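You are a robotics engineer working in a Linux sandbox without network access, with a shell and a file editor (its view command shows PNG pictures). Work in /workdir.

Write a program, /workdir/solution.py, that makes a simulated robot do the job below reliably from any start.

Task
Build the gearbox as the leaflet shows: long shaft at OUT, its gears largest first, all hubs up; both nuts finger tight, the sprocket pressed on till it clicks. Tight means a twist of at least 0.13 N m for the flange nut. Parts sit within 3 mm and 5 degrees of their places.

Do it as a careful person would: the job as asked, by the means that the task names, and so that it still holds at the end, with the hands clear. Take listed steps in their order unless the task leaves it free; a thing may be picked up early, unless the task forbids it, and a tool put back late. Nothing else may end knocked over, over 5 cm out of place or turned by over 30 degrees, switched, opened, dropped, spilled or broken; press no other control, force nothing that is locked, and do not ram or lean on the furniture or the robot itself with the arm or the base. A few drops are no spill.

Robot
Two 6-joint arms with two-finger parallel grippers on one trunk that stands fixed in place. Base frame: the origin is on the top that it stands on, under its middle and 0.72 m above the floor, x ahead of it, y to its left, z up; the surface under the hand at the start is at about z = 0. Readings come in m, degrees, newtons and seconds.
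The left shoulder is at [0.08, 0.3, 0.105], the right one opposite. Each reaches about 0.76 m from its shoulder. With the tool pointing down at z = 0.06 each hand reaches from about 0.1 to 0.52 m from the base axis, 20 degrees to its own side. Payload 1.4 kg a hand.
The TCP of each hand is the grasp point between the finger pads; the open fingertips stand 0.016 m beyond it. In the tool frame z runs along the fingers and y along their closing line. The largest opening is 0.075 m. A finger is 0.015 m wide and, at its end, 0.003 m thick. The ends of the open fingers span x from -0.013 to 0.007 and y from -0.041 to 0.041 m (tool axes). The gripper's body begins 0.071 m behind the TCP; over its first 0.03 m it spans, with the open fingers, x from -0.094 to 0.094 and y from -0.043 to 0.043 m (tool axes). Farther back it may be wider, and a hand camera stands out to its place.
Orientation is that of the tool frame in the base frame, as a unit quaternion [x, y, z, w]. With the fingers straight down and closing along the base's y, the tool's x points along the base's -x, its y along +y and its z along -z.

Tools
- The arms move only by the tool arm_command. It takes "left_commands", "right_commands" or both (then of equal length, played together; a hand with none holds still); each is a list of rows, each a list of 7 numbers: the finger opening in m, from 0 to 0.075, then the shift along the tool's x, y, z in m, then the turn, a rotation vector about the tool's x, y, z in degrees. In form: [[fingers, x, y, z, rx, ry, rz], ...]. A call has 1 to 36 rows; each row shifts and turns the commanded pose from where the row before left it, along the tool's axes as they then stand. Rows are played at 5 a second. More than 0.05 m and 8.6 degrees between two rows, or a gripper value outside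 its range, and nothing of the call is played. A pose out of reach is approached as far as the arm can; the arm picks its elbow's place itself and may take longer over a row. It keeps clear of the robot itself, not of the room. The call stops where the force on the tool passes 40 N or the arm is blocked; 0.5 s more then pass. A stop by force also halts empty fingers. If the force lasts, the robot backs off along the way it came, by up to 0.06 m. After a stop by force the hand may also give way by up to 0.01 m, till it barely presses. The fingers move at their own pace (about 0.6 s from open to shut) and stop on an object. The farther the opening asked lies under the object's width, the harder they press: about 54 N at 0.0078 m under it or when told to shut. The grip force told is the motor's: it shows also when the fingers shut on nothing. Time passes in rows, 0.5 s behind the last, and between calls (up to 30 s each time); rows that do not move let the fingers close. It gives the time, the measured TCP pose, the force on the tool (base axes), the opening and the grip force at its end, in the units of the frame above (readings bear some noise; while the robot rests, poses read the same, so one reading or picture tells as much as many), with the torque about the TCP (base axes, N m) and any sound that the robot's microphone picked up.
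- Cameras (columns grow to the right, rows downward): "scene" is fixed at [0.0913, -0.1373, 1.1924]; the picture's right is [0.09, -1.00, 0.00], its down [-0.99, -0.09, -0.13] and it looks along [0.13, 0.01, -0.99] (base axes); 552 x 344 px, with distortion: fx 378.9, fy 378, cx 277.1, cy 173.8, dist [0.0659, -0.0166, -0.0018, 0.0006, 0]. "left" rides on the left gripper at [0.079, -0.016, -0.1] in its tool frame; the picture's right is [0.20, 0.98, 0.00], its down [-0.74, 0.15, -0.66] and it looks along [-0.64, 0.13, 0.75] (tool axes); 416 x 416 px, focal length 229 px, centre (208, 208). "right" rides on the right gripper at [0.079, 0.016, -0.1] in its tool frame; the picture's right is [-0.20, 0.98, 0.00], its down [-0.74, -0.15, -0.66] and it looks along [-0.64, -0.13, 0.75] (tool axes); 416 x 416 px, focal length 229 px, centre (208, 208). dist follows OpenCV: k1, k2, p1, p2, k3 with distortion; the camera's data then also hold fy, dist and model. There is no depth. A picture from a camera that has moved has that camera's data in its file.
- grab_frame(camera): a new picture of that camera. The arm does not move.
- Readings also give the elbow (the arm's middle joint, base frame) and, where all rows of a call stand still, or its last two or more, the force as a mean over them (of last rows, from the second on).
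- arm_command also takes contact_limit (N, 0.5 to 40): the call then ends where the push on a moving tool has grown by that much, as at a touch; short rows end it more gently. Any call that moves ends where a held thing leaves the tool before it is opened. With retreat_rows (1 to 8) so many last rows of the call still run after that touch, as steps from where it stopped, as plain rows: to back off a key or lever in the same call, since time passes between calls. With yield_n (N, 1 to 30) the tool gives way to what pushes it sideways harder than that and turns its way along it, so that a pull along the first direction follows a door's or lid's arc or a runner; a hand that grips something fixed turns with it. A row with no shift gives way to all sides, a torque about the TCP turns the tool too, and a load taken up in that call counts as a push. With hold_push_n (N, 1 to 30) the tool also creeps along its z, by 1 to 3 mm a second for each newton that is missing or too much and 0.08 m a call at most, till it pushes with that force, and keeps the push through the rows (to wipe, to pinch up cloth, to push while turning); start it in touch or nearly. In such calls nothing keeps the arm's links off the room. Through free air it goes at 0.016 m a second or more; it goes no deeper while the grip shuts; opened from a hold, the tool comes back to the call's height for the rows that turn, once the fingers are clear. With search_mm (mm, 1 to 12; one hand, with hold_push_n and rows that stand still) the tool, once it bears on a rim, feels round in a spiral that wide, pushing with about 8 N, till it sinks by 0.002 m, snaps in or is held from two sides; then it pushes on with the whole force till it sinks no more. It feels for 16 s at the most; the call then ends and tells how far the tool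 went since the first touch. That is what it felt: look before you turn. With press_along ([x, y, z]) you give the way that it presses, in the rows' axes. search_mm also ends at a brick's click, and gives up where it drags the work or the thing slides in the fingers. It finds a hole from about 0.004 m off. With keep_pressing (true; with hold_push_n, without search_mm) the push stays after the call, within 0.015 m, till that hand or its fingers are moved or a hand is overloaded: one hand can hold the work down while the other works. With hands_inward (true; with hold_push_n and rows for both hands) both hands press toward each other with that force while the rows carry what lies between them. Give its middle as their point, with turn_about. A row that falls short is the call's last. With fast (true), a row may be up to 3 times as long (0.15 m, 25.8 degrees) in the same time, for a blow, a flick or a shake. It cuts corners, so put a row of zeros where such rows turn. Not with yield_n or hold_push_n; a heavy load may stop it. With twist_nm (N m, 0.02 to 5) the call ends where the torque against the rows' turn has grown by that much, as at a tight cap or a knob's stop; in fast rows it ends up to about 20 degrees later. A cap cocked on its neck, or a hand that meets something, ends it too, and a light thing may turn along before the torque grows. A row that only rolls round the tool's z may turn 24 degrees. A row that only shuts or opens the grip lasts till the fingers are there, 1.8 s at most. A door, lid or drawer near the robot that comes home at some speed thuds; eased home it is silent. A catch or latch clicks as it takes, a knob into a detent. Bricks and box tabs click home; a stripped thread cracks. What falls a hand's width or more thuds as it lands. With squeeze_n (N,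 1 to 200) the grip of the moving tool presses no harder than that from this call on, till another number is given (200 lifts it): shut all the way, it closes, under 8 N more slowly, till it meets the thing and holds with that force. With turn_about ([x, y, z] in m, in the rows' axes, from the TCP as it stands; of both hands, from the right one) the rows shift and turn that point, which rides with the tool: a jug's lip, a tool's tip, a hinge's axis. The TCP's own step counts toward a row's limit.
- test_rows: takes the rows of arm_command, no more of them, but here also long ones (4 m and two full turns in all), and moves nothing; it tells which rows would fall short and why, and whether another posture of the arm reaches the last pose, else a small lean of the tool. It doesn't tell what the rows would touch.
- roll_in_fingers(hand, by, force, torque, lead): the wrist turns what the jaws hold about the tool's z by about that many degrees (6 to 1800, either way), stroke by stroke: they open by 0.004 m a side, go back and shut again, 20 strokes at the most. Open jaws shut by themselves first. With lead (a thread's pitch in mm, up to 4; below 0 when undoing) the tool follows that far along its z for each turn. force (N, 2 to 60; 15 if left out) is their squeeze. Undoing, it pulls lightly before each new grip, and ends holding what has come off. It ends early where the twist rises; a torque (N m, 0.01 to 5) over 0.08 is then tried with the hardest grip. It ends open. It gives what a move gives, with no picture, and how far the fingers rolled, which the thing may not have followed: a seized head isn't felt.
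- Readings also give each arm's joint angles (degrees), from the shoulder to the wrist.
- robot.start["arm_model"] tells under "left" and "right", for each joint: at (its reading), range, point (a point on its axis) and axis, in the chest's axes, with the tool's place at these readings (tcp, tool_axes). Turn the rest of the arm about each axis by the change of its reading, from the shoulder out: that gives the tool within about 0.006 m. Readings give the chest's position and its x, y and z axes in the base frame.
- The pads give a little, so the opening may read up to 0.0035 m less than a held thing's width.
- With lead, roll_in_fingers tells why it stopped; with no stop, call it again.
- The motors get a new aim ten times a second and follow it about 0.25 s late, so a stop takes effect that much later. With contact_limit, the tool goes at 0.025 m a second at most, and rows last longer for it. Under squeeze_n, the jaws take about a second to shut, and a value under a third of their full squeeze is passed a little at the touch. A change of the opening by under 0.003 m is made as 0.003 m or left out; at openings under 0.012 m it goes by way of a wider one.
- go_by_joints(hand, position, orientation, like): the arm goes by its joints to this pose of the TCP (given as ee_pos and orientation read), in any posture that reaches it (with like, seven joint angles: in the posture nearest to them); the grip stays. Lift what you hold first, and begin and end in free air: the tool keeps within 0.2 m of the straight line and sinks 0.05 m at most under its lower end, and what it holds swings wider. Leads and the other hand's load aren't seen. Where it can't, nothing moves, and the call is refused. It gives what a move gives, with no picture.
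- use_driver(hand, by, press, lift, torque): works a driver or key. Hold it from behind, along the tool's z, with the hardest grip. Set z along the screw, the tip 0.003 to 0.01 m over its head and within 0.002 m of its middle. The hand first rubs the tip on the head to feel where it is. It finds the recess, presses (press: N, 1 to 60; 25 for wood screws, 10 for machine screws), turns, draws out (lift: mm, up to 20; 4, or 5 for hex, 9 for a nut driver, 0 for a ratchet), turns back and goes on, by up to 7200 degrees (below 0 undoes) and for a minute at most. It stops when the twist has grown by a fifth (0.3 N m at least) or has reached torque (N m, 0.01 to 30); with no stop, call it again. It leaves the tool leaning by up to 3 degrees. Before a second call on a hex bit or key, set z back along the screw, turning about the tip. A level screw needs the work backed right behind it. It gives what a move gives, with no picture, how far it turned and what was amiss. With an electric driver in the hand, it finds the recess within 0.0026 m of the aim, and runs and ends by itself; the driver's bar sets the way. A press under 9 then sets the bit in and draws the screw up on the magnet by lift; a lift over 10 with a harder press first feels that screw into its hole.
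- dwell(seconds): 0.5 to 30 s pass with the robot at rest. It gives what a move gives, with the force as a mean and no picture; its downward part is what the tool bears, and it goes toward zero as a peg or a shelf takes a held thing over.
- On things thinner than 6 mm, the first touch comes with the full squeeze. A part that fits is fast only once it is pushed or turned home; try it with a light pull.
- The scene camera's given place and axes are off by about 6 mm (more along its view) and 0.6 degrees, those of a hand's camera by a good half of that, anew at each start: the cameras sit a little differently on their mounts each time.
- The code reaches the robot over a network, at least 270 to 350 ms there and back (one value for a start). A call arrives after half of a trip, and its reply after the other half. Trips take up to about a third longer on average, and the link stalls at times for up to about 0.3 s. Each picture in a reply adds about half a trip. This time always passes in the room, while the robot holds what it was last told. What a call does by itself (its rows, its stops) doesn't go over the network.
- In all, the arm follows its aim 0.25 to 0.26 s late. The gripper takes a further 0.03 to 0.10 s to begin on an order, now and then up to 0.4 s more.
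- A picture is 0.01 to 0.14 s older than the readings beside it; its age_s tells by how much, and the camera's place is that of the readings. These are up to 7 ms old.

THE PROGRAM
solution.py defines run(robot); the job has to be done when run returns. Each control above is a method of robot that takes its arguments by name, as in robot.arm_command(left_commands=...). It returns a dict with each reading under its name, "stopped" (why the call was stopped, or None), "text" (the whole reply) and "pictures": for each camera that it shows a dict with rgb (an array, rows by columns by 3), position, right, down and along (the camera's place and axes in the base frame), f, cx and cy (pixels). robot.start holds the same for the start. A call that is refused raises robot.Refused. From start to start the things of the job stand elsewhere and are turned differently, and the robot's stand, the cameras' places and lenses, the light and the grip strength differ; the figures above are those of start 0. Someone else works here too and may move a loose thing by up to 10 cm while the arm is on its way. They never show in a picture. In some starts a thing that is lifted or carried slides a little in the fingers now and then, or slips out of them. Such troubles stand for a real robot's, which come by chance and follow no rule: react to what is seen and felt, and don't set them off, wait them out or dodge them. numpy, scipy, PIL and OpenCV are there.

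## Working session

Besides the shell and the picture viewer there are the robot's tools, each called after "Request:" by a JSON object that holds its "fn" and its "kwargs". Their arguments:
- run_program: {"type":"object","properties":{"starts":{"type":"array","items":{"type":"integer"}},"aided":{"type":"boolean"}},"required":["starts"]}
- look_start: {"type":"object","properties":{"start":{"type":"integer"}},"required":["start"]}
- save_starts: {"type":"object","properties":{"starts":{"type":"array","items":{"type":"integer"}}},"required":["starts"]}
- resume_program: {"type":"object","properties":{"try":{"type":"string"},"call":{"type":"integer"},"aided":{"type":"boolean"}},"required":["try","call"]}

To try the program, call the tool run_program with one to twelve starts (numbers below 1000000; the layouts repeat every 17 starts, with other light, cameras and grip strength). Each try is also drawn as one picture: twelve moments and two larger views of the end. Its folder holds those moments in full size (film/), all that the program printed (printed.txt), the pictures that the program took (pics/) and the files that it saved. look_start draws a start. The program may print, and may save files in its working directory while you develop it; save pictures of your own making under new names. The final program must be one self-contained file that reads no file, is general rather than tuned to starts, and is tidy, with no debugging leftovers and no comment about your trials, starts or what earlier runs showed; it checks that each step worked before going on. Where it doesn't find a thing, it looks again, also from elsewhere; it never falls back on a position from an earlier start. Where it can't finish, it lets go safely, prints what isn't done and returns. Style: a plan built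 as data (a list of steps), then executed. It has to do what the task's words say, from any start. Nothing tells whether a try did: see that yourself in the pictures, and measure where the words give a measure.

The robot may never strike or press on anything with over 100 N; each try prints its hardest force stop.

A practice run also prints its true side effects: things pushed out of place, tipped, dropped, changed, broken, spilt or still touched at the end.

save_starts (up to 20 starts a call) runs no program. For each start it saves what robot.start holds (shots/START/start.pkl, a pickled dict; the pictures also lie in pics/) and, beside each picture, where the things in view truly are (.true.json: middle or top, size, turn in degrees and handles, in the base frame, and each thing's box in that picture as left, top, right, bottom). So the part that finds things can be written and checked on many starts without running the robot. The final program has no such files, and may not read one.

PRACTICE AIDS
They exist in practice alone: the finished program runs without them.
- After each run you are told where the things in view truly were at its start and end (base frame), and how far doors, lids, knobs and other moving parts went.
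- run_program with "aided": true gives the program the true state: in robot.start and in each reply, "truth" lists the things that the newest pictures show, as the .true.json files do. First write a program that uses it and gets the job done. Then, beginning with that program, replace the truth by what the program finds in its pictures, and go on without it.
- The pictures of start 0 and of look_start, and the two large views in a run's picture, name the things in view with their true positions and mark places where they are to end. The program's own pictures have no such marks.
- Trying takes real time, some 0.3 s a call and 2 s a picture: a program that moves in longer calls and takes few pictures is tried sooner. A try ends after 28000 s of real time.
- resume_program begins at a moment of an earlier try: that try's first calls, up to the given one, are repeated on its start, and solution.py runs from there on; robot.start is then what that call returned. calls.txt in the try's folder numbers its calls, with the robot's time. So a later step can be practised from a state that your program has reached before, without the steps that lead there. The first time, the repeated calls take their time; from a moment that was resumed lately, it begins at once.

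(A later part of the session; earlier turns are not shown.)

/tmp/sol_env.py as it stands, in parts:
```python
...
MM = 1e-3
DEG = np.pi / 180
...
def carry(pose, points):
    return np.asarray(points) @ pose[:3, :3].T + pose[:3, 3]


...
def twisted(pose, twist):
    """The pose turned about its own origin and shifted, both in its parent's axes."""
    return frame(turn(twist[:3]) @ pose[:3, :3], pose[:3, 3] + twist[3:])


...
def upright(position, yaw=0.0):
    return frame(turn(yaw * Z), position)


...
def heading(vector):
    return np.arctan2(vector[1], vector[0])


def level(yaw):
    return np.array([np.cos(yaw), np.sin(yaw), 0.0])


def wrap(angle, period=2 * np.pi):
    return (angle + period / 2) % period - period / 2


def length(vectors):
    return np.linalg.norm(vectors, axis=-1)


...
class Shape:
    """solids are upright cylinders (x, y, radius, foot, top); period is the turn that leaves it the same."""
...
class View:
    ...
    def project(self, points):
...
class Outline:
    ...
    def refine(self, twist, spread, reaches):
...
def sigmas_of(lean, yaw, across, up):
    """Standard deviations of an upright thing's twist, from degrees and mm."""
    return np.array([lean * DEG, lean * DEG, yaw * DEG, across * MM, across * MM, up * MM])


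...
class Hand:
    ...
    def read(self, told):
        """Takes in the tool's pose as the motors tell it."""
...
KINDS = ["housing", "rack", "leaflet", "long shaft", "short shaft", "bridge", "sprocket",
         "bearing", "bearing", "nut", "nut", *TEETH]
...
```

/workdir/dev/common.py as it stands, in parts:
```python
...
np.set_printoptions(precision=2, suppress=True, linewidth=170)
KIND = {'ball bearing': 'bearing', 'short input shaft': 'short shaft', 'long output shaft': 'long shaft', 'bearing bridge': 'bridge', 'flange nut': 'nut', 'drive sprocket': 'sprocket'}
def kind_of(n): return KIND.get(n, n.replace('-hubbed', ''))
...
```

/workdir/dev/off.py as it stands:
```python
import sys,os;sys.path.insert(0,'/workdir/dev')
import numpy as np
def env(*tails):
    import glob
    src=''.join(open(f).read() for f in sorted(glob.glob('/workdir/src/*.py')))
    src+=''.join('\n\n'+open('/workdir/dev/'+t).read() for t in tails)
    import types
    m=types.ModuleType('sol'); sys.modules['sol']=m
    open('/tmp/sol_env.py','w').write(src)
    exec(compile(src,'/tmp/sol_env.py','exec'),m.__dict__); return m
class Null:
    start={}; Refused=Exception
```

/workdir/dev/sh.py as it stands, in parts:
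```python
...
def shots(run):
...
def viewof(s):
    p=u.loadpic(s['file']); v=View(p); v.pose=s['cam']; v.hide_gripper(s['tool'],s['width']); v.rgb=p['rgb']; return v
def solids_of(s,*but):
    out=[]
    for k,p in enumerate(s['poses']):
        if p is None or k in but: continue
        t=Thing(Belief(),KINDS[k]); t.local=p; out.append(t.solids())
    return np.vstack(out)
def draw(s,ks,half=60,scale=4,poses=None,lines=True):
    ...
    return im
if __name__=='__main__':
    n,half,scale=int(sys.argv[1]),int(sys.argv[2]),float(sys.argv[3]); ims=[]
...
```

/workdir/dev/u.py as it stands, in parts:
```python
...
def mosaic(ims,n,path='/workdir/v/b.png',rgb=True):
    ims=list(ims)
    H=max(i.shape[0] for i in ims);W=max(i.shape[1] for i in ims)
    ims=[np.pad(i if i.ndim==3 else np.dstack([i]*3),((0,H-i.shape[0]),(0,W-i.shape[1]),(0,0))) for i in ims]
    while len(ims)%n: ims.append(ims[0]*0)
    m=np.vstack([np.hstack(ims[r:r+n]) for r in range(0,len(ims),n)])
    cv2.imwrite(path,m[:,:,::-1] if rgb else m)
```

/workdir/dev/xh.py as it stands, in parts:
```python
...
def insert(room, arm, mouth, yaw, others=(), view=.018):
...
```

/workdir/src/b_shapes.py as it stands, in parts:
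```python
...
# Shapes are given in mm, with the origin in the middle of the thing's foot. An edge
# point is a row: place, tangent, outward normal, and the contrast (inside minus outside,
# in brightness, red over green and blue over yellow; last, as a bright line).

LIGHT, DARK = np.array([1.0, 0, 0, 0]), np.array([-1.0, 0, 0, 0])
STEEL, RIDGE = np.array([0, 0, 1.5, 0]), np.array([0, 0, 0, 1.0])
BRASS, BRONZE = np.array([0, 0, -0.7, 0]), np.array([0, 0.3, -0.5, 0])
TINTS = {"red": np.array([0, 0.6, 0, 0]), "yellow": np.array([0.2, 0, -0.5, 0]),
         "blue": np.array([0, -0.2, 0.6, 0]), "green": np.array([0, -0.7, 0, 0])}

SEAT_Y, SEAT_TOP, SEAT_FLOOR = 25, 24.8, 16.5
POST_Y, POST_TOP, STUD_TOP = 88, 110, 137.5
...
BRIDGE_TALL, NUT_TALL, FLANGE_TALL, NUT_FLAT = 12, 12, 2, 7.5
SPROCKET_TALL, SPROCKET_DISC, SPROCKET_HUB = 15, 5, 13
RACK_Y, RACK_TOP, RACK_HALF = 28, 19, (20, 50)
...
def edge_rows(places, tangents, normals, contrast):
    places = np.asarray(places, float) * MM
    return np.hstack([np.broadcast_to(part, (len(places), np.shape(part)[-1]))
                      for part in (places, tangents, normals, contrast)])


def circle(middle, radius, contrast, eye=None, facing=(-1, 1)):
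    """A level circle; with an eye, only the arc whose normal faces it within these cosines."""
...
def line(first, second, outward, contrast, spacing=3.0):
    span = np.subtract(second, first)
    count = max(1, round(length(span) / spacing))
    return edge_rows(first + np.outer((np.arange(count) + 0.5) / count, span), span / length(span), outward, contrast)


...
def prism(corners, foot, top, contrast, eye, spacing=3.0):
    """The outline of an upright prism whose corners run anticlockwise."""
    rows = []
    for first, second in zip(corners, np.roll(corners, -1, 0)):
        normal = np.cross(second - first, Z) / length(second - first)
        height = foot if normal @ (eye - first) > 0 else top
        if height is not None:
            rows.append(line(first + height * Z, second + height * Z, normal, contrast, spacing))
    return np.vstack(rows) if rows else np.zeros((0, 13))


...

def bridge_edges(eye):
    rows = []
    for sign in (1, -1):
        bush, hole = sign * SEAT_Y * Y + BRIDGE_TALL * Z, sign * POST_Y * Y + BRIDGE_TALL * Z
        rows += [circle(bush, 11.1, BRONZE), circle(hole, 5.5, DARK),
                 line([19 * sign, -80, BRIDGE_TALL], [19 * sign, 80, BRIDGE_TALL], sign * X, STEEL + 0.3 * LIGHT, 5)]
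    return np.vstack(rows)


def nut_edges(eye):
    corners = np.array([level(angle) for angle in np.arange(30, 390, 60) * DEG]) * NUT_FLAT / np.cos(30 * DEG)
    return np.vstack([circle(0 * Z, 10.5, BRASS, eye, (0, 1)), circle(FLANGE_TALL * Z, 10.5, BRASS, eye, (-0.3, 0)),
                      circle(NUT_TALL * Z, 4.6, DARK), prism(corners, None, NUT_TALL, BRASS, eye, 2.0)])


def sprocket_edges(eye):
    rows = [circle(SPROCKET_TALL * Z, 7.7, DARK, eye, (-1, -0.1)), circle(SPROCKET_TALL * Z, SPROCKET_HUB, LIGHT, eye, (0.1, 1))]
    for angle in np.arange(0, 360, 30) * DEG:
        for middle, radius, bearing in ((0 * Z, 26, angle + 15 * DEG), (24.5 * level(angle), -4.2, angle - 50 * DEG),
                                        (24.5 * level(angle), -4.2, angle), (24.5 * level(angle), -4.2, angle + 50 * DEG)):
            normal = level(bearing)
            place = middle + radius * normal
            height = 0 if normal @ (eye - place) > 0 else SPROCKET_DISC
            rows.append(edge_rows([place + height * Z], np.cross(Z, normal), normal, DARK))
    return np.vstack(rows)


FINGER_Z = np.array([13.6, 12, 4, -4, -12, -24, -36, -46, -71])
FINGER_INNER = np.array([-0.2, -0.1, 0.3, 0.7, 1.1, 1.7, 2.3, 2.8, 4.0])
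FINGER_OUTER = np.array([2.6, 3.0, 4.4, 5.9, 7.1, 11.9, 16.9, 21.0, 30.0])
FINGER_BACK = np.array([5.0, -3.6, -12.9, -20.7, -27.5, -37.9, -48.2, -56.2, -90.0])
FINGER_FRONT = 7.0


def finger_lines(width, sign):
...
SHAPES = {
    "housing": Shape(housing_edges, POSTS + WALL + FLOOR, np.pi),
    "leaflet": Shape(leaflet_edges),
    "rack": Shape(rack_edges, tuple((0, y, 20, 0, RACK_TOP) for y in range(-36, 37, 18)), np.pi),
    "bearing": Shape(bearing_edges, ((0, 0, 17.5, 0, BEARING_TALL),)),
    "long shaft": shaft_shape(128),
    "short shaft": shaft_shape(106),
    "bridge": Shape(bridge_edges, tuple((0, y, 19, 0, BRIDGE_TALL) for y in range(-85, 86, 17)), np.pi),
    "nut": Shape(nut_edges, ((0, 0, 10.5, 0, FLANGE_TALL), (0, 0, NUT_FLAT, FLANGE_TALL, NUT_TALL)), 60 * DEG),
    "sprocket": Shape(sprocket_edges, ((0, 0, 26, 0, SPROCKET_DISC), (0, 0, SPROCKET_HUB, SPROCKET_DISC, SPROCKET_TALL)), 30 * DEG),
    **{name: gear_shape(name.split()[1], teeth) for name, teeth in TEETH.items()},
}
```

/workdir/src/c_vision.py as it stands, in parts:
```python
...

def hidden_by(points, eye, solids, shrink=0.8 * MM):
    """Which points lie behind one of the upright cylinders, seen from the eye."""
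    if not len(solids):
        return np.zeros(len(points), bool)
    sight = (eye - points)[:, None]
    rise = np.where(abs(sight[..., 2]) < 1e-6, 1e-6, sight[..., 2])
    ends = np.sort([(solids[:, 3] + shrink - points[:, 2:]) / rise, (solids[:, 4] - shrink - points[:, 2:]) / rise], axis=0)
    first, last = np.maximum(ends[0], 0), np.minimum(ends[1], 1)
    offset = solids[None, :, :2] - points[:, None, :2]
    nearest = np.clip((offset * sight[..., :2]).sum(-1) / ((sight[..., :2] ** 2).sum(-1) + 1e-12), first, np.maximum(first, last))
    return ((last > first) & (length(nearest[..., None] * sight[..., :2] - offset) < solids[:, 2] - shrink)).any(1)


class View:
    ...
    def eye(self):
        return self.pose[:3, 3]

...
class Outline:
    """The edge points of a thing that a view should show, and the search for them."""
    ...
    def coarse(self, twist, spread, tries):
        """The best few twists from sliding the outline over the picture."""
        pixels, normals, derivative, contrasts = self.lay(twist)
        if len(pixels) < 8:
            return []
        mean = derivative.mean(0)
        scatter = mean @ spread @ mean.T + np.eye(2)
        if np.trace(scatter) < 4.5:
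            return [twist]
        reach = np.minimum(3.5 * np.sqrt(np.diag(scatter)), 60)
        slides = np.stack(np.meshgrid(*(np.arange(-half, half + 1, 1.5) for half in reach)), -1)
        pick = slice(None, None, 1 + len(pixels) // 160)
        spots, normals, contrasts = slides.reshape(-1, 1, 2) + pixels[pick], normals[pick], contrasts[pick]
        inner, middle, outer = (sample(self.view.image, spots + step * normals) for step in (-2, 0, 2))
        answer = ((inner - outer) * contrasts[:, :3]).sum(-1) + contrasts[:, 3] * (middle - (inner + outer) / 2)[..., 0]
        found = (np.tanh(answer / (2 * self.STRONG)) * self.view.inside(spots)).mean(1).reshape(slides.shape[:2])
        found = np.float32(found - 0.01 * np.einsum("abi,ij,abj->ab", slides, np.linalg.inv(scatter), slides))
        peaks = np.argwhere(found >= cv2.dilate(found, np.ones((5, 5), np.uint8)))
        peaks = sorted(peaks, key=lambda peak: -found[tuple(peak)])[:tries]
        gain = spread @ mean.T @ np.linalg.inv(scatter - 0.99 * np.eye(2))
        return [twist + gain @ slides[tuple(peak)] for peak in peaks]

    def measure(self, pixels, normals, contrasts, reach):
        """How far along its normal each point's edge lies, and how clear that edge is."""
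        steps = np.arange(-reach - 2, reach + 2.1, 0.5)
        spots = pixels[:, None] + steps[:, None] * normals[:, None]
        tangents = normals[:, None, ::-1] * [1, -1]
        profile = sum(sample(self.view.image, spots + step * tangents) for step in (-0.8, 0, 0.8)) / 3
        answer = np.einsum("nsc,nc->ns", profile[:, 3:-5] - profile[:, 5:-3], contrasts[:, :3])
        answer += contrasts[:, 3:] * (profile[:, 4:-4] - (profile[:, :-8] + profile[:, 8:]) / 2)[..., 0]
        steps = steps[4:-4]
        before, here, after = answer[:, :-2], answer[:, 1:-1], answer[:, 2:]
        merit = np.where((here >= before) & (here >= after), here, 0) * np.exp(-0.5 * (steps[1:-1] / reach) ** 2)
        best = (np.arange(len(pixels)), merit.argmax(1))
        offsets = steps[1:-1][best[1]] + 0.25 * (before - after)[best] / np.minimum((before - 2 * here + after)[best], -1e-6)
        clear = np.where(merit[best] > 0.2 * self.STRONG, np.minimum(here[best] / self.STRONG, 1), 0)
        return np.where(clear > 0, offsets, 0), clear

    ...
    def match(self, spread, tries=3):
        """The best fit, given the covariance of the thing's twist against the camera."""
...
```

View /workdir/v/n1.png

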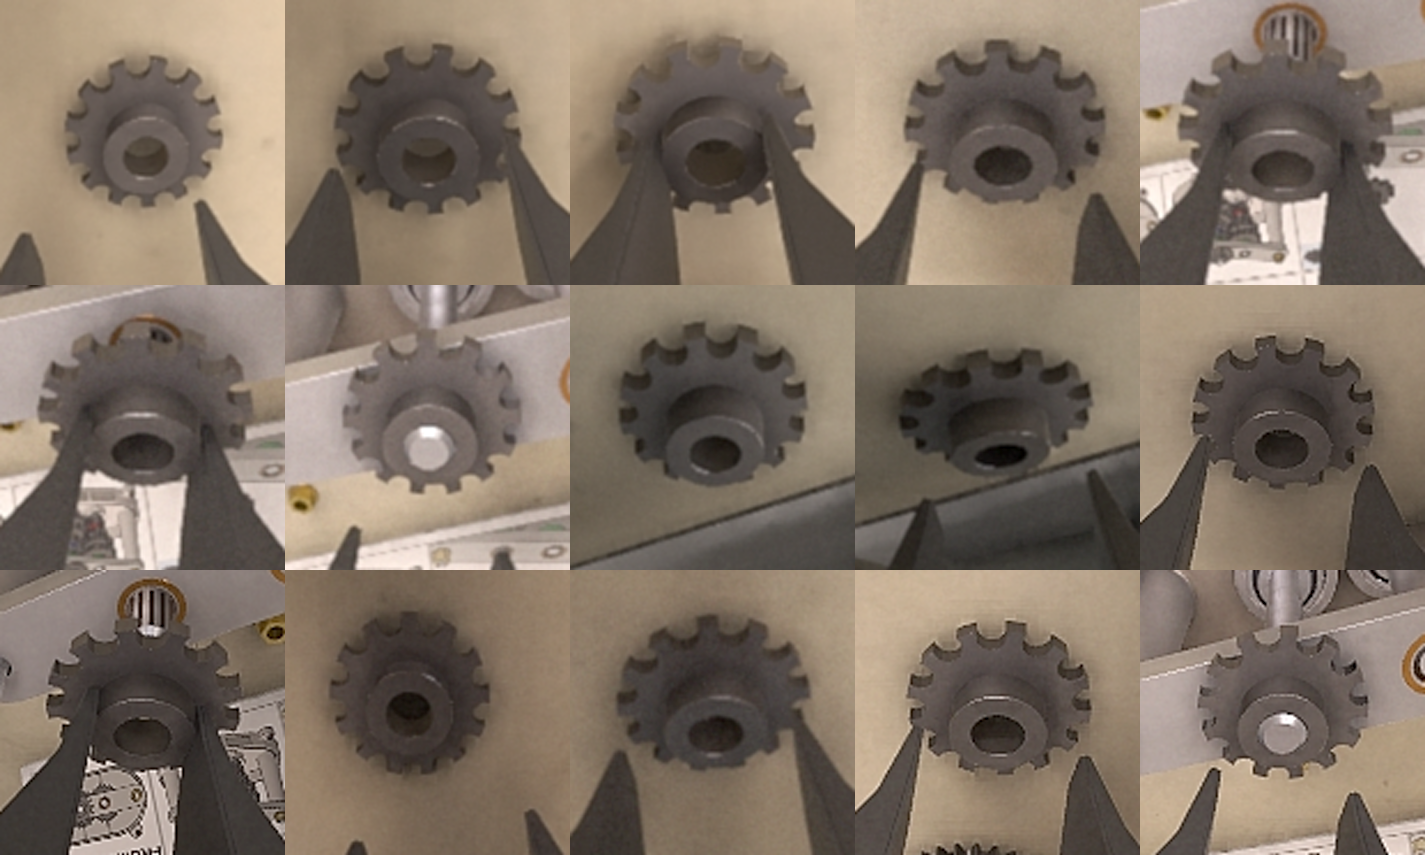

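```bash
cd /workdir; python - <<'E'
import re
p='src/b_shapes.py'; s=open(p).read()
s=s.replace('''# point is a row: place, tangent, outward normal, and the contrast (inside minus outside,
# in brightness, red over green and blue over yellow; last, as a bright line).

LIGHT, DARK = np.array([1.0, 0, 0, 0]), np.array([-1.0, 0, 0, 0])
STEEL, RIDGE = np.array([0, 0, 1.5, 0]), np.array([0, 0, 0, 1.0])
BRASS, BRONZE = np.array([0, 0, -0.7, 0]), np.array([0, 0.3, -0.5, 0])
TINTS = {"red": np.array([0, 0.6, 0, 0]), "yellow": np.array([0.2, 0, -0.5, 0]),
         "blue": np.array([0, -0.2, 0.6, 0]), "green": np.array([0, -0.7, 0, 0])}
''','''# point is a row: place, tangent, outward normal, and the contrast. That is inside minus
# outside in brightness, red over green and blue over yellow; then a bright line; then
# a step in brightness of either sign.

LIGHT, RED, BLUE, RIDGE, STEP = np.eye(5)
DARK, STEEL, BRASS, BRONZE = -LIGHT, 1.5 * BLUE, -0.7 * BLUE, 0.3 * RED - 0.5 * BLUE
TINTS = {"red": 0.6 * RED, "yellow": 0.2 * LIGHT - 0.5 * BLUE, "blue": 0.6 * BLUE - 0.2 * RED, "green": -0.7 * RED}
''')
s=s.replace("np.zeros((0, 13))","np.zeros((0, 14))")
a=s.index('def bridge_edges'); b=s.index('FINGER_Z =')
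s=s[:a]+'''def bridge_edges(eye):
    rows = []
    for sign in (1, -1):
        bush, hole = sign * SEAT_Y * Y + BRIDGE_TALL * Z, sign * POST_Y * Y + BRIDGE_TALL * Z
        rows += [circle(bush, 11.1, BRONZE), circle(hole, 5.3, DARK),
                 line([19 * sign, -80, BRIDGE_TALL], [19 * sign, 80, BRIDGE_TALL], sign * X, STEEL + 0.3 * LIGHT, 5)]
    return np.vstack(rows)


def nut_edges(eye):
    top, normals = NUT_TALL * Z, np.array([level(angle) for angle in np.arange(6) * 60 * DEG])
    corners = (normals + np.roll(normals, 1, 0)) * NUT_FLAT / 1.5
    facing = normals @ eye > NUT_FLAT
    rows = [circle(0.5 * Z, 10.5, BRASS, eye, (0, 1)), circle(1.5 * Z, 10.5, BRASS, eye, (-0.3, 0)), circle(top, 5, STEP)]
    for side in range(6):
        rows.append(line(corners[side] + top, corners[side - 5] + top, normals[side], STEP if facing[side] else BRASS, 1.5))
        if facing[side] and facing[side - 1]:
            rows.append(line(corners[side] + 3 * Z, corners[side] + 0.95 * top, np.cross(Z, corners[side]), STEP, 1.5))
    return np.vstack(rows)


def sprocket_edges(eye):
    top = SPROCKET_TALL * Z
    rows = [circle(top, 7.6, DARK, eye, (-1, -0.1)), circle(top, 7.6, STEP, eye, (-0.1, 1)), circle(top, SPROCKET_HUB, STEP, eye, (0.1, 1))]
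    for tooth in np.arange(SPROCKET_TEETH) * 2 * np.pi / SPROCKET_TEETH:
        notch = tooth + np.pi / SPROCKET_TEETH
        normals = np.array([level(angle) for angle in np.r_[tooth + np.array([-3, 3]) * DEG, notch + np.linspace(-70, 70, 5) * DEG]])
        places = np.vstack([26 * normals[:2], 24.3 * level(notch) - 3.8 * normals[2:]])
        places[:, 2] = np.where(((eye - places) * normals).sum(1) > 0, 0, SPROCKET_DISC)
        rows.append(edge_rows(places, np.cross(Z, normals), normals, DARK))
    return np.vstack(rows)


'''+s[b:]
s=s.replace("SPROCKET_TALL, SPROCKET_DISC, SPROCKET_HUB = 15, 5, 13","SPROCKET_TALL, SPROCKET_DISC, SPROCKET_HUB, SPROCKET_TEETH = 15, 5, 13.5, 13")
s=s.replace("SPROCKET_DISC, SPROCKET_TALL)), 30 * DEG),","SPROCKET_DISC, SPROCKET_TALL)),\n                      2 * np.pi / SPROCKET_TEETH),")
open(p,'w').write(s)
p='src/c_vision.py'; s=open(p).read()
s=s.replace('''        answer = ((inner - outer) * contrasts[:, :3]).sum(-1) + contrasts[:, 3] * (middle - (inner + outer) / 2)[..., 0]
''','''        answer = response(inner - outer, middle - (inner + outer) / 2, contrasts)
''')
s=s.replace('''        answer = np.einsum("nsc,nc->ns", profile[:, 3:-5] - profile[:, 5:-3], contrasts[:, :3])
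        answer += contrasts[:, 3:] * (profile[:, 4:-4] - (profile[:, :-8] + profile[:, 8:]) / 2)[..., 0]
''','''        answer = response(profile[:, 3:-5] - profile[:, 5:-3], profile[:, 4:-4] - (profile[:, :-8] + profile[:, 8:]) / 2, contrasts[:, None])
''')
s=s.replace('''def hidden_by(''','''def response(step, ridge, contrasts):
    """How well steps and ridges across edges answer the contrasts expected there."""
    return (step * contrasts[..., :3]).sum(-1) + ridge[..., 0] * contrasts[..., 3] + abs(step[..., 0]) * contrasts[..., 4]


def hidden_by(''')
open(p,'w').write(s)
E
cat > dev/ev.py <<'E'
"""ev.py kindIdx... : rematch a thing in all shots that aimed at it, from wrong starts"""
from sh import *
KIND = {'ball bearing': 'bearing', 'short input shaft': 'short shaft', 'long output shaft': 'long shaft', 'bearing bridge': 'bridge', 'flange nut': 'nut', 'drive sprocket': 'sprocket'}
np.set_printoptions(precision=2, suppress=True, linewidth=170)
def cases(runs,k):
    for run in runs:
        for i,s in enumerate(shots(run)):
            if len(s['seen'])>1 and s['seen'][1][0]==k:
                c=[t for t in s['truth'] or [] if KIND.get(t['name'],t['name'].replace('-hubbed',''))==KINDS[k]]
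                t=min(c,key=lambda t:length(np.array(t['centre'])-s['poses'][k][:3,3]),default=None)
                if t and t['tilt']<10 and length(np.array(t['centre'])[:2]-s['poses'][k][:2,3])<.015: yield run,i+1,s,t
if __name__=='__main__':
    k=int(sys.argv[1]); runs=sys.argv[2:]; rng=np.random.default_rng(0); ims=[]
    sh=SHAPES[KINDS[k]]
    for run,i,s,t in cases(runs,k):
        v=viewof(s); out=[]
        for rep in range(3):
            p=twisted(s['poses'][k],np.r_[0,0,rng.uniform(-.5,.5)*sh.period*(sh.period<2),rng.normal(0,.002,2),0])
            m=Outline(v,sh,p,solids_of(s,k)).match(np.diag(sigmas_of(.5,30 if sh.period<2 else 2,3,.7)**2))
            if m is None: continue
            q=twisted(p,m.twist); out.append(np.r_[wrap(heading(q[:3,0])-t['yaw']*DEG+(np.pi/2 if k==5 else 0),sh.period or 1e-9)/DEG,(q[:3,3]-s['poses'][k][:3,3])/MM,m.share,m.count])
        if out:
            out=np.array(out); print(run[4:],i,'held' if s['held'] else '    ','yaw',out[:,0].round(0),'d',out[-1,1:4].round(1),'sd %.1f'%out[:,1:3].std(0).max(),'share',out[:,4],int(out[0,5]))
            ps=list(s['poses']); ps[k]=q; ims.append(draw(s,[k],*{9:(28,5),10:(28,5),6:(62,2.3)}.get(k,(140,1)),poses=ps))
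    u.mosaic(ims[:20],5)
E
cd dev; python ev.py 9 015_start4 015_start11 015_start15 015_start25;  python ev.py 6 015_start4 015_start11 015_start15 015_start25
```

```text
start4 40      yaw [-1. -1. -1.] d [ 0.1 -0.1 -0.6] sd 0.0 share [0.76 0.76 0.77] 81
start4 41      yaw [-1. -1. -1.] d [ 0.2 -0.4 -0.5] sd 0.0 share [0.75 0.75 0.75] 81
start4 42 held yaw [-3.  1. -3.] d [2.7 0.  0.2] sd 1.4 share [0.54 0.45 0.52] 45
start4 43 held yaw [-0.  1.  0.] d [-0.2  0.  -0.1] sd 0.1 share [0.67 0.66 0.68] 50
start4 44 held yaw [1. 1. 1.] d [-0.2  0.3 -0.3] sd 0.0 share [0.7  0.71 0.7 ] 49
start4 45 held yaw [-0. -0. -0.] d [-0.4 -0.2 -0.1] sd 0.1 share [0.75 0.75 0.75] 50
start4 46 held yaw [2. 2. 2.] d [0.1 0.9 0.2] sd 0.1 share [0.58 0.58 0.58] 48
start4 47      yaw [-2. -2. -2.] d [-0.4  0.3  0. ] sd 0.0 share [0.7  0.71 0.7 ] 77
start4 48      yaw [-2. -2. -2.] d [-0.1  0.  -0.1] sd 0.1 share [0.7  0.7  0.69] 78
start4 49      yaw [-2. -2. -2.] d [-0.2  0.3  0.1] sd 0.1 share [0.7 0.7 0.7] 78
start4 50      yaw [-2. -1. -2.] d [ 0.  -0.2 -0.2] sd 0.1 share [0.72 0.72 0.72] 77
start4 51      yaw [-1. -2. -2.] d [-0.2  0.3  0.2] sd 0.2 share [0.77 0.77 0.78] 78
start4 52      yaw [-3. -3. -4.] d [-0.2  0.1 -0.1] sd 0.2 share [0.73 0.73 0.73] 61
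start4 53      yaw [-7. -4. -7.] d [ 0.1 -0.9  0.1] sd 0.8 share [0.49 0.68 0.49] 58
start4 54      yaw [-5. -4. -4.] d [-1.6  2.3 -0.7] sd 0.1 share [0.61 0.63 0.63] 58
start4 55      yaw [-2. -2. -2.] d [-0.6  0.9 -0.6] sd 0.3 share [0.56 0.55 0.55] 53
start11 36      yaw [-1. -1. -1.] d [-0.1  0.1 -0.3] sd 0.0 share [0.74 0.74 0.73] 84
start11 37      yaw [2. 1. 2.] d [ 0.4  0.1 -0.5] sd 0.1 share [0.72 0.72 0.72] 75
start11 38      yaw [0. 0. 0.] d [-0.1  0.1 -0.4] sd 0.0 share [0.77 0.77 0.77] 83
start11 39      yaw [1. 1. 1.] d [ 0.4  0.1 -0.7] sd 0.0 share [0.75 0.74 0.75] 76
start11 40 held yaw [1. 0. 2.] d [ 1.8  3.5 -0.3] sd 0.1 share [0.73 0.73 0.73] 52
start11 41      yaw [-1. -1. -1.] d [-0.  -0.  -0.2] sd 0.0 share [0.92 0.92 0.92] 81
start11 42      yaw [ 0.  0. -0.] d [-0.1  0.  -0. ] sd 0.0 share [0.87 0.87 0.88] 81
start11 43      yaw [0. 0. 0.] d [-0.1 -0.  -0.3] sd 0.0 share [0.88 0.88 0.88] 82
start11 44      yaw [-0. -0. -0.] d [ 0.  -0.2 -0.3] sd 0.1 share [0.86 0.86 0.86] 81
start11 45 held yaw [ -4.   0. -24.] d [-0.   0.2 -0. ] sd 1.1 share [0.63 0.87 0.68] 37
start11 46 held yaw [0. 0. 0.] d [-0.5 -0.3  0.3] sd 0.1 share [0.86 0.86 0.85] 42
start11 47 held yaw [1. 1. 1.] d [-0.5 -0.1  0.2] sd 0.1 share [0.9 0.9 0.9] 42
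start11 48 held yaw [-4. -4.  2.] d [-0.3  0.2 -0.1] sd 1.1 share [0.72 0.72 0.78] 39
start11 49 held yaw [-0. -0. -1.] d [0.1 0.5 0. ] sd 0.1 share [0.81 0.81 0.82] 42
start11 50      yaw [0. 0. 0.] d [-0.   0.3  0.1] sd 0.1 share [0.77 0.78 0.78] 76
start11 51      yaw [-1. -1. -1.] d [-0.2  0.3  0.1] sd 0.1 share [0.79 0.81 0.81] 77
start11 52      yaw [-1. -1. -1.] d [-0.2  0.3  0.2] sd 0.0 share [0.73 0.73 0.73] 75
start11 53      yaw [0. 0. 0.] d [-0.2  0.5  0.3] sd 0.1 share [0.77 0.77 0.76] 76
start11 54      yaw [-0. -1. -1.] d [-0.2  0.5  0.1] sd 0.1 share [0.78 0.8  0.8 ] 77
start11 55      yaw [-2. -2. -2.] d [-0.1  0.2  0. ] sd 0.1 share [0.78 0.79 0.78] 62
start11 56      yaw [-1. -1. -3.] d [-0.1 -0.5 -0.2] sd 0.4 share [0.74 0.75 0.58] 55
start11 57      yaw [-3. -7. -7.] d [-0.5 -0.7 -0.1] sd 1.0 share [0.75 0.62 0.64] 58
start11 58      yaw [0. 0. 0.] d [-0.6 -0.6 -0.2] sd 0.1 share [0.67 0.71 0.67] 38
start15 50      yaw [-0. -0. -0.] d [-0.1  0.3 -0.1] sd 0.0 share [0.7 0.7 0.7] 81
start15 52      yaw [5. 4. 5.] d [-0.3 -0.3  0.2] sd 0.0 share [0.67 0.66 0.67] 76
start15 53      yaw [3. 4. 4.] d [-0.3 -0.3  0.5] sd 0.0 share [0.57 0.56 0.57] 74
start15 54      yaw [1. 0. 1.] d [-0.4 -0.2  0.3] sd 0.1 share [0.75 0.76 0.76] 76
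start15 55      yaw [4. 4. 4.] d [-0.4 -0.5  0.6] sd 0.1 share [0.65 0.64 0.65] 80
start25 39      yaw [0. 1. 0.] d [-0.3  0.1  0. ] sd 0.0 share [0.9 0.9 0.9] 81
start25 40      yaw [1. 1. 1.] d [-0.5  0.1  0.3] sd 0.1 share [0.8 0.8 0.8] 81
start25 41 held yaw [1. 1. 1.] d [2.2 0.4 0.3] sd 1.4 share [0.81 0.6  0.59] 48
start25 42 held yaw [1. 1. 1.] d [-0.6 -0.5  0.3] sd 0.1 share [0.88 0.88 0.88] 49
start25 43 held yaw [0. 0. 0.] d [-0.5 -0.4  0.3] sd 0.1 share [0.9  0.89 0.89] 50
start25 44 held yaw [1. 1. 0.] d [-0.3 -0.1  0. ] sd 0.1 share [0.9  0.89 0.9 ] 49
start25 45 held yaw [1. 1. 1.] d [-0.5 -0.6  0.4] sd 0.1 share [0.92 0.92 0.92] 48
start25 46 held yaw [ 0. -0.  0.] d [-0.3  0.8  0.4] sd 0.2 share [0.8  0.8  0.83] 49
start4 56      yaw [13. 13. 13.] d [0.3 0.2 1.2] sd 0.0 share [0.69 0.69 0.7 ] 94
start4 57      yaw [13. 13. 13.] d [0.3 0.1 0.6] sd 0.0 share [0.67 0.67 0.67] 91
start4 58 held yaw [13. 13. 13.] d [0.1 0.4 0.1] sd 0.0 share [0.61 0.59 0.59] 75
start4 59      yaw [14. 14. 14.] d [-2.8  3.4  1.8] sd 0.0 share [0.48 0.48 0.48] 95
start4 60      yaw [-13. -13. -13.] d [-0.2 -0.1  2.3] sd 0.1 share [0.55 0.56 0.55] 94
start4 61      yaw [4. 4. 4.] d [0.5 1.2 1.1] sd 0.0 share [0.46 0.46 0.46] 86
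start4 62 held yaw [-12. -12. -12.] d [-1.1  0.5  1.5] sd 0.2 share [0.58 0.59 0.59] 65
start4 63 held yaw [-13. -13. -13.] d [-0.7  0.2  1.1] sd 0.0 share [0.55 0.54 0.54] 65
start4 64 held yaw [-13. -13. -13.] d [-0.4 -0.   0.8] sd 0.1 share [0.55 0.55 0.54] 65
start4 65 held yaw [-12. -12. -12.] d [-0.5  0.3  1. ] sd 0.1 share [0.56 0.54 0.55] 66
start4 66 held yaw [-11. -11. -12.] d [-0.3  0.1  0.7] sd 0.0 share [0.58 0.58 0.57] 64
start4 67      yaw [-13.  14.  14.] d [-0.7  0.7  2.9] sd 0.8 share [0.46 0.53 0.53] 80
start11 59      yaw [-14.  14. -14.] d [0.5 0.4 0.7] sd 0.1 share [0.6  0.58 0.6 ] 84
start11 60      yaw [-13.  -3.  -2.] d [ 1.6  1.8 -0.1] sd 0.4 share [0.51 0.48 0.48] 78
start11 61 held yaw [-0. -3. -0.] d [ 0.8  2.9 -1. ] sd 0.2 share [0.51 0.52 0.52] 64
start11 62      yaw [ 4.  4. 14.] d [1.9 2.2 1.5] sd 0.3 share [0.46 0.48 0.5 ] 92
start11 63      yaw [-14.  -5.  -5.] d [ 0.5 -0.3  0.6] sd 0.1 share [0.51 0.46 0.47] 95
start11 64      yaw [  4. -14. -13.] d [-0.5  0.5  2.6] sd 0.3 share [0.5  0.56 0.55] 84
start11 65 held yaw [14. 14. 14.] d [-0.6  0.4  1.7] sd 0.0 share [0.7 0.7 0.7] 67
start11 66 held yaw [ 14.  14. -14.] d [-0.4  0.1  1.3] sd 0.1 share [0.71 0.71 0.69] 66
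start11 67 held yaw [14. 14. 14.] d [-0.5  0.2  1.4] sd 0.0 share [0.7  0.7  0.72] 65
start11 68 held yaw [-14. -14. -14.] d [-0.4  0.2  1.2] sd 0.0 share [0.69 0.71 0.7 ] 65
start11 69 held yaw [-14. -14.  14.] d [-0.2  0.1  1. ] sd 0.0 share [0.69 0.7  0.7 ] 65
start11 70      yaw [  3.   4. -13.] d [ 2.3 -2.5  0.3] sd 1.3 share [0.39 0.39 0.33] 73
start15 56      yaw [11.  1. -4.] d [-3.8 -5.6  0. ] sd 3.0 share [0.34 0.25 0.38] 91
start15 57      yaw [14. -2. -2.] d [-4.1 -5.8  0.2] sd 1.0 share [0.3  0.41 0.4 ] 91
start15 58      yaw [  2.  -4. -13.] d [-2.1 -3.8  0.1] sd 1.0 share [0.35 0.37 0.31] 95
start25 49      yaw [-13. -13. -13.] d [ 0.8 -0.1  0.2] sd 0.0 share [0.68 0.68 0.68] 92
start25 50      yaw [-13. -13. -13.] d [ 0.9 -0.1 -0.1] sd 0.0 share [0.61 0.61 0.61] 83
start25 51 held yaw [-13. -13. -13.] d [0.3 0.2 0.4] sd 0.1 share [0.53 0.53 0.53] 58
start25 52      yaw [ -2. -12. -12.] d [0.6 1.9 1.6] sd 0.3 share [0.51 0.56 0.56] 92
start25 53      yaw [-12. -11. -11.] d [ 0.  -0.4  1.8] sd 0.1 share [0.57 0.57 0.57] 94
start25 54      yaw [-11. -11. -11.] d [-0.7  0.3  2.6] sd 0.0 share [0.63 0.62 0.62] 88
start25 55      yaw [-12. -12. -12.] d [-0.  -0.1  2. ] sd 0.1 share [0.58 0.6  0.6 ] 92
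start25 56      yaw [-11. -11. -11.] d [-0.4  0.2  2.1] sd 0.0 share [0.63 0.62 0.62] 86
start25 57 held yaw [-13.  13.  14.] d [-0.9 -0.2  1.4] sd 0.0 share [0.65 0.62 0.67] 64
start25 58 held yaw [-12. -12. -12.] d [-0.5 -0.1  1.1] sd 0.1 share [0.65 0.67 0.65] 64
start25 59 held yaw [-11. -11. -11.] d [-0.6  0.   1.1] sd 0.1 share [0.66 0.66 0.66] 63
start25 60      yaw [13. -5. 13.] d [2.4 0.7 0.5] sd 1.1 share [0.44 0.41 0.42] 82
```

```bash
cd /workdir/dev; cat > /tmp/r.py <<'E'
import sys;sys.path.insert(0,'/workdir/dev')
from ev import *
ims=[]
sel={('015_start4',56),('015_start4',60),('015_start25',54),('015_start11',59),('015_start11',66),('015_start15',56)}
for run,i,s,t in cases(['015_start4','015_start11','015_start15','015_start25'],6):
    if (run,i) not in sel: continue
    v=viewof(s); p=upright(s['poses'][6][:3,3],t['yaw']*DEG)
    half,res=32,480
    g=(np.arange(res)+.5)/res*2*half-half
    P=np.stack(np.meshgrid(g,-g),-1); P=np.dstack([P,np.full(P.shape[:2],5)])*MM
    im=cv2.remap(v.rgb,(v.project(carry(p,P))-.5).astype(np.float32),None,cv2.INTER_CUBIC)
    im=np.uint8(255*np.clip(im/np.percentile(im,99.),0,1)**.8)
    for r in (20,26): cv2.circle(im,(240,240),int(r*7.5),(255,0,0),1)
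    ims.append(im)
u.mosaic(ims,3)
E
python /tmp/r.py
```

```text
(no output)
```

View /workdir/v/b.png

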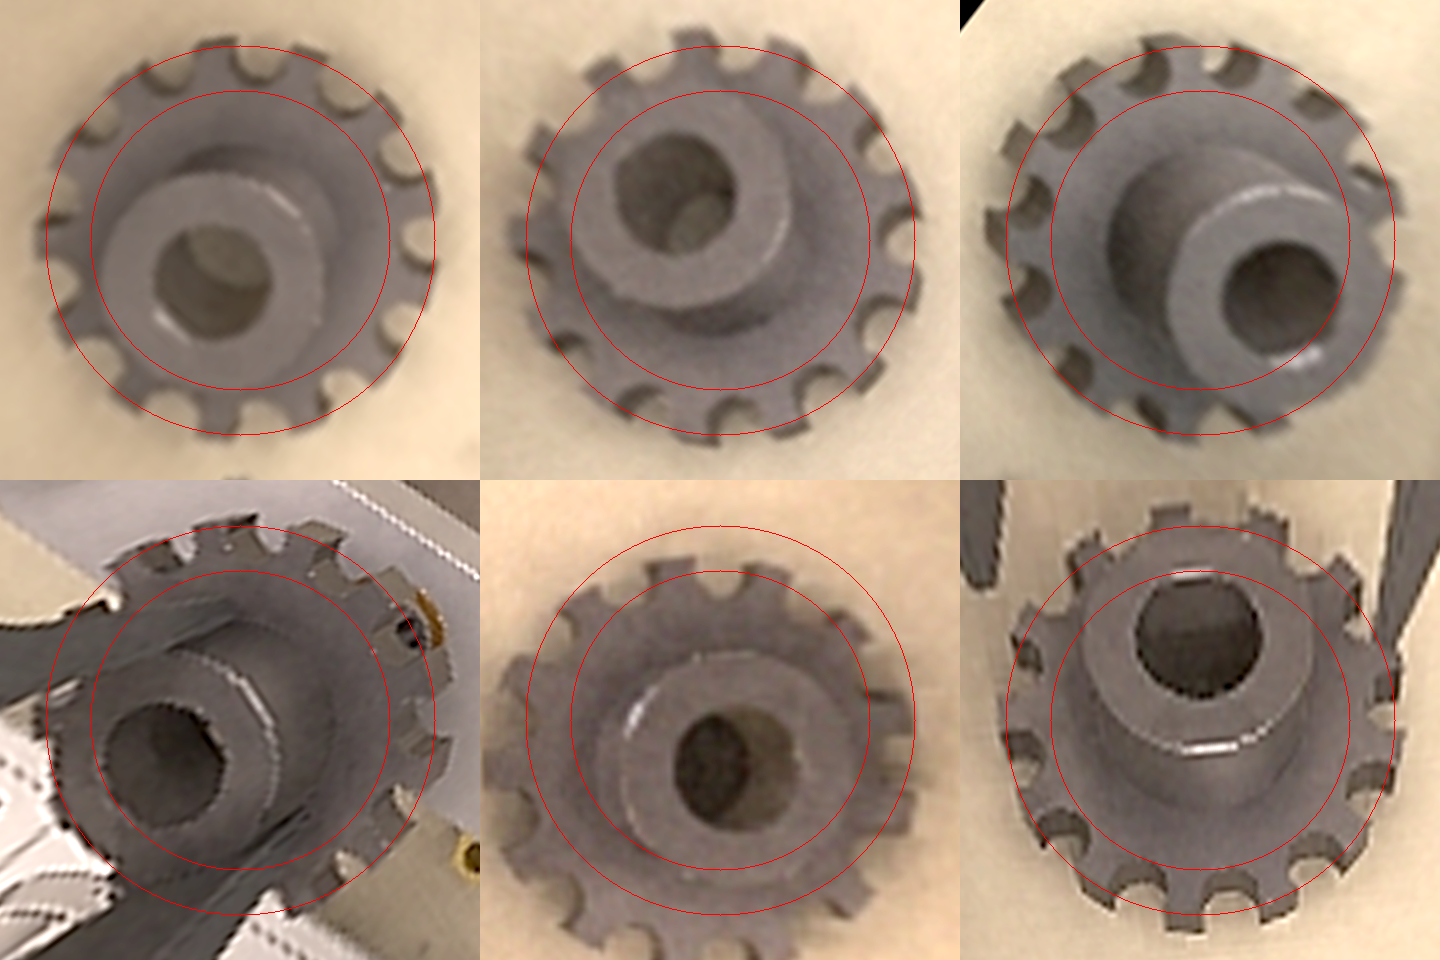

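```bash
cd /workdir/dev; cat > /tmp/r.py <<'E'
import sys;sys.path.insert(0,'/workdir/dev')
from ev import *
def mk(P):
    def edges(eye):
        top = P['tall'] * Z
        rows = [circle(top, P['bore'], DARK), circle(top, P['hub'], RIDGE*P['rw'], eye, (0.3, 1))]
        for tooth in np.arange(13) * 2 * np.pi / 13:
            notch = tooth + np.pi / 13
            normals = np.array([level(angle) for angle in np.r_[tooth + np.array([-2.5, 2.5]) * DEG, notch + np.linspace(-60, 60, 5) * DEG]])
            places = np.vstack([P['out'] * normals[:2], P['nc'] * level(notch) - P['nr'] * normals[2:]])
            places[:, 2] = np.where(((eye - places) * normals).sum(1) > 0, P['lo'], P['hi'])
            rows.append(edge_rows(places, np.cross(Z, normals), normals, DARK))
        return np.vstack(rows)
    return Shape(edges,((0,0,20,P['lo'],P['hi']),(0,0,13.5,5,15)),2*np.pi/13)
C=[]
for run,i,s,t in cases(['015_start4','015_start11','015_start25'],6):
    if i in(67,70) or (run[-2:],i)==('25',60): continue
    p=upright(s['poses'][6][:3,3],t['yaw']*DEG+np.pi/13)
    C.append([viewof(s),p,solids_of(s,6),np.diag(sigmas_of(.5,1,3,2 if s['held'] else .5)**2),np.zeros(6)])
def ev(P,full=False):
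    sh=mk(P); out=[]
    for c in C:
        o=Outline(c[0],sh,c[1],c[2])
        m=Outline(c[0],Shape(sh.edges,sh.solids),c[1],c[2]).match(c[3]) if full else o.refine(c[4],c[3],(2,1.5,1.5))
        if full: c[4]=m.twist
        out.append(m.share)
    return np.mean(out) if not full else np.array(out)
P=dict(tall=15,bore=7.6,hub=13.5,rw=1,out=26,nc=24.3,nr=3.8,lo=1,hi=5)
print(ev(P,True)); best=ev(P)
for step in (.8,.4,.4,.2):
    for k in P:
        if k=='rw': continue
        for d in (step,-step):
            while True:
                Q={**P,k:round(P[k]+d,2)}; e=ev(Q)
                if e>best+1e-3: P,best=Q,e
                else: break
    print(P,best); r=ev(P,True); best=ev(P)
print(r, np.array([c[4][5]/MM for c in C]))
E
time python /tmp/r.py
```

```text
[0.49 0.54 0.54 0.35 0.38 0.25 0.66 0.48 0.47 0.47 0.45 0.47 0.39 0.29 0.37 0.35 0.37 0.69 0.66 0.62 0.55 0.56 0.53 0.41 0.39 0.37 0.35 0.4  0.34 0.71 0.56 0.43]
{'tall': 15.8, 'bore': 6.8, 'hub': 13.5, 'rw': 1, 'out': 26, 'nc': 25.1, 'nr': 3.8, 'lo': 1, 'hi': 5} 0.5774348000324095
{'tall': 15.4, 'bore': 7.2, 'hub': 13.1, 'rw': 1, 'out': 26.8, 'nc': 25.5, 'nr': 3.8, 'lo': 1.4, 'hi': 5} 0.7025885328456831
{'tall': 15.4, 'bore': 7.2, 'hub': 13.1, 'rw': 1, 'out': 26.8, 'nc': 25.5, 'nr': 3.8, 'lo': 1.4, 'hi': 5} 0.7030742307551439
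{'tall': 15.4, 'bore': 7.2, 'hub': 13.1, 'rw': 1, 'out': 26.8, 'nc': 25.7, 'nr': 3.8, 'lo': 1.4, 'hi': 5} 0.7056430457672352
[0.85 0.76 0.64 0.75 0.78 0.64 0.75 0.68 0.67 0.67 0.65 0.69 0.56 0.32 0.77 0.79 0.64 0.77 0.78 0.76 0.69 0.79 0.72 0.58 0.77 0.76 0.7  0.8  0.76 0.76 0.74 0.6 ] [-0.3  -1.17 -2.19  1.12  1.14  1.44  1.24  1.28  1.08  0.99  0.81 -0.34 -0.32 -0.23  1.17  1.25  1.26  0.93  0.78  0.5   0.26 -1.26 -0.97 -0.81  0.94  0.99  1.1   0.97
  1.03  1.22  1.02  0.72]
real	0m37.743s
user	0m37.554s
sys	0m0.368s
```

```bash
cd /workdir; python - <<'E'
p='src/b_shapes.py'; s=open(p).read()
a=s.index('def sprocket_edges'); b=s.index('FINGER_Z =')
s=s[:a]+'''def sprocket_edges(eye):
    rows = [circle(SPROCKET_TALL * Z, 7.3, DARK), circle(SPROCKET_TALL * Z, SPROCKET_HUB, RIDGE, eye, (0.3, 1))]
    for notch in np.arange(SPROCKET_TEETH) * 2 * np.pi / SPROCKET_TEETH:
        tooth = notch + np.pi / SPROCKET_TEETH
        normals = np.array([level(angle) for angle in np.r_[tooth + np.array([-2.5, 2.5]) * DEG, notch + np.linspace(-60, 60, 5) * DEG]])
        places = np.vstack([26.7 * normals[:2], 25.6 * level(notch) - 3.8 * normals[2:]])
        places[:, 2] = np.where(((eye - places) * normals).sum(1) > 0, 1.5, SPROCKET_DISC)
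        rows.append(edge_rows(places, np.cross(Z, normals), normals, DARK))
    return np.vstack(rows)


'''+s[b:]
s=s.replace("15, 5, 13.5, 13","15, 5, 13.1, 13").replace("((0, 0, 26, 0, SPROCKET_DISC)","((0, 0, 26.5, 1, SPROCKET_DISC)")
open(p,'w').write(s)
E
cd dev; python ev.py 6 015_start4 015_start11 015_start15 015_start25 | cut -c1-110
```

```text
start4 56      yaw [-0. -0. -0.] d [ 0.6 -0.   0.1] sd 0.0 share [0.84 0.84 0.84] 89
start4 57      yaw [-0. -0. -0.] d [ 0.9  0.1 -1. ] sd 0.0 share [0.8  0.8  0.81] 82
start4 58 held yaw [-1. -1. -1.] d [ 0.7  0.8 -1.2] sd 0.0 share [0.71 0.71 0.7 ] 71
start4 59      yaw [-1. -1. -1.] d [-2.4  3.8  1.8] sd 0.0 share [0.75 0.75 0.75] 89
start4 60      yaw [-0. -0. -0.] d [0.2 0.1 1.9] sd 0.0 share [0.8 0.8 0.8] 89
start4 61      yaw [-0. -0. -0.] d [0.2 1.7 2.2] sd 0.1 share [0.64 0.64 0.64] 84
start4 62 held yaw [0. 0. 0.] d [-0.8  0.4  1.4] sd 0.0 share [0.68 0.68 0.68] 66
start4 63 held yaw [0. 0. 0.] d [-0.5  0.3  1.1] sd 0.1 share [0.63 0.62 0.63] 67
start4 64 held yaw [-0. -0. -0.] d [0.  0.1 0.7] sd 0.1 share [0.64 0.64 0.62] 66
start4 65 held yaw [0. 0. 0.] d [0.1 0.1 0.6] sd 0.1 share [0.61 0.61 0.62] 66
start4 66 held yaw [1. 1. 1.] d [-0.1  0.1  0.5] sd 0.2 share [0.63 0.64 0.64] 65
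start4 67      yaw [1. 1. 1.] d [-0.1  0.4  1.4] sd 0.0 share [0.62 0.62 0.62] 89
start11 59      yaw [-0. -0. -0.] d [ 0.4  0.9 -0. ] sd 0.0 share [0.67 0.67 0.67] 82
start11 60      yaw [-1. -1. -1.] d [0.4 0.8 0. ] sd 0.1 share [0.48 0.48 0.48] 74
start11 61 held yaw [12. 12. 12.] d [ 1.3  2.6 -0.5] sd 0.2 share [0.5  0.49 0.49] 64
start11 62      yaw [-0. -0. -0.] d [1.7 2.8 2. ] sd 0.0 share [0.76 0.77 0.76] 90
start11 63      yaw [-0. -0. -0.] d [0.3 0.  2. ] sd 0.0 share [0.78 0.77 0.78] 91
start11 64      yaw [-0. -0. -0.] d [-0.1  0.2  2.2] sd 0.0 share [0.64 0.63 0.64] 86
start11 65 held yaw [-1. -1. -1.] d [0.  0.1 0.9] sd 0.0 share [0.72 0.72 0.72] 67
start11 66 held yaw [-0. -0. -0.] d [0.  0.1 0.9] sd 0.0 share [0.78 0.78 0.77] 67
start11 67 held yaw [-0. -0. -0.] d [-0.   0.1  0.9] sd 0.0 share [0.79 0.79 0.79] 66
start11 68 held yaw [-0. -0. -0.] d [ 0.2 -0.   0.6] sd 0.0 share [0.77 0.77 0.77] 67
start11 69 held yaw [-0. -0. -0.] d [ 0.1 -0.1  0.6] sd 0.0 share [0.73 0.72 0.72] 66
start11 70      yaw [-0.  2. -1.] d [ 1.4 -0.1  1.8] sd 0.6 share [0.56 0.44 0.54] 72
start15 56      yaw [-14. -11.  13.] d [-3.6 -5.8  0.4] sd 2.3 share [0.38 0.33 0.39] 87
start15 57      yaw [-11. -11. -10.] d [-4.2 -5.5  0.6] sd 0.1 share [0.42 0.45 0.4 ] 88
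start15 58      yaw [2. 2. 2.] d [-2.5 -5.3  0.2] sd 0.1 share [0.38 0.38 0.38] 87
start25 49      yaw [1. 1. 1.] d [ 1.6 -0.2 -1.3] sd 0.0 share [0.83 0.83 0.83] 88
start25 50      yaw [2. 1. 2.] d [ 1.2 -0.2 -0.6] sd 0.0 share [0.73 0.72 0.72] 84
start25 51 held yaw [2. 2. 2.] d [ 1.1  1.2 -0.7] sd 0.0 share [0.58 0.59 0.58] 66
start25 52      yaw [2. 2. 2.] d [0.8 2.3 1.6] sd 0.0 share [0.79 0.79 0.79] 88
start25 53      yaw [2. 2. 2.] d [ 0.1 -0.2  1.6] sd 0.0 share [0.77 0.78 0.77] 88
start25 54      yaw [2. 2. 2.] d [-0.3 -0.1  1.9] sd 0.0 share [0.72 0.72 0.72] 85
start25 55      yaw [1. 1. 1.] d [0.1 0.1 1.9] sd 0.1 share [0.81 0.81 0.82] 89
start25 56      yaw [1. 1. 1.] d [-0.3  0.   1.7] sd 0.0 share [0.76 0.76 0.76] 87
start25 57 held yaw [0. 1. 0.] d [-0.6  0.2  1.1] sd 0.0 share [0.73 0.73 0.73] 70
start25 58 held yaw [1. 1. 1.] d [-0.5  0.1  1.1] sd 0.0 share [0.76 0.75 0.75] 69
start25 59 held yaw [0. 0. 0.] d [-0.6  0.2  1. ] sd 0.0 share [0.64 0.64 0.64] 71
start25 60      yaw [0. 1. 1.] d [ 0.4 -0.2  1.7] sd 0.1 share [0.73 0.75 0.69] 71
```

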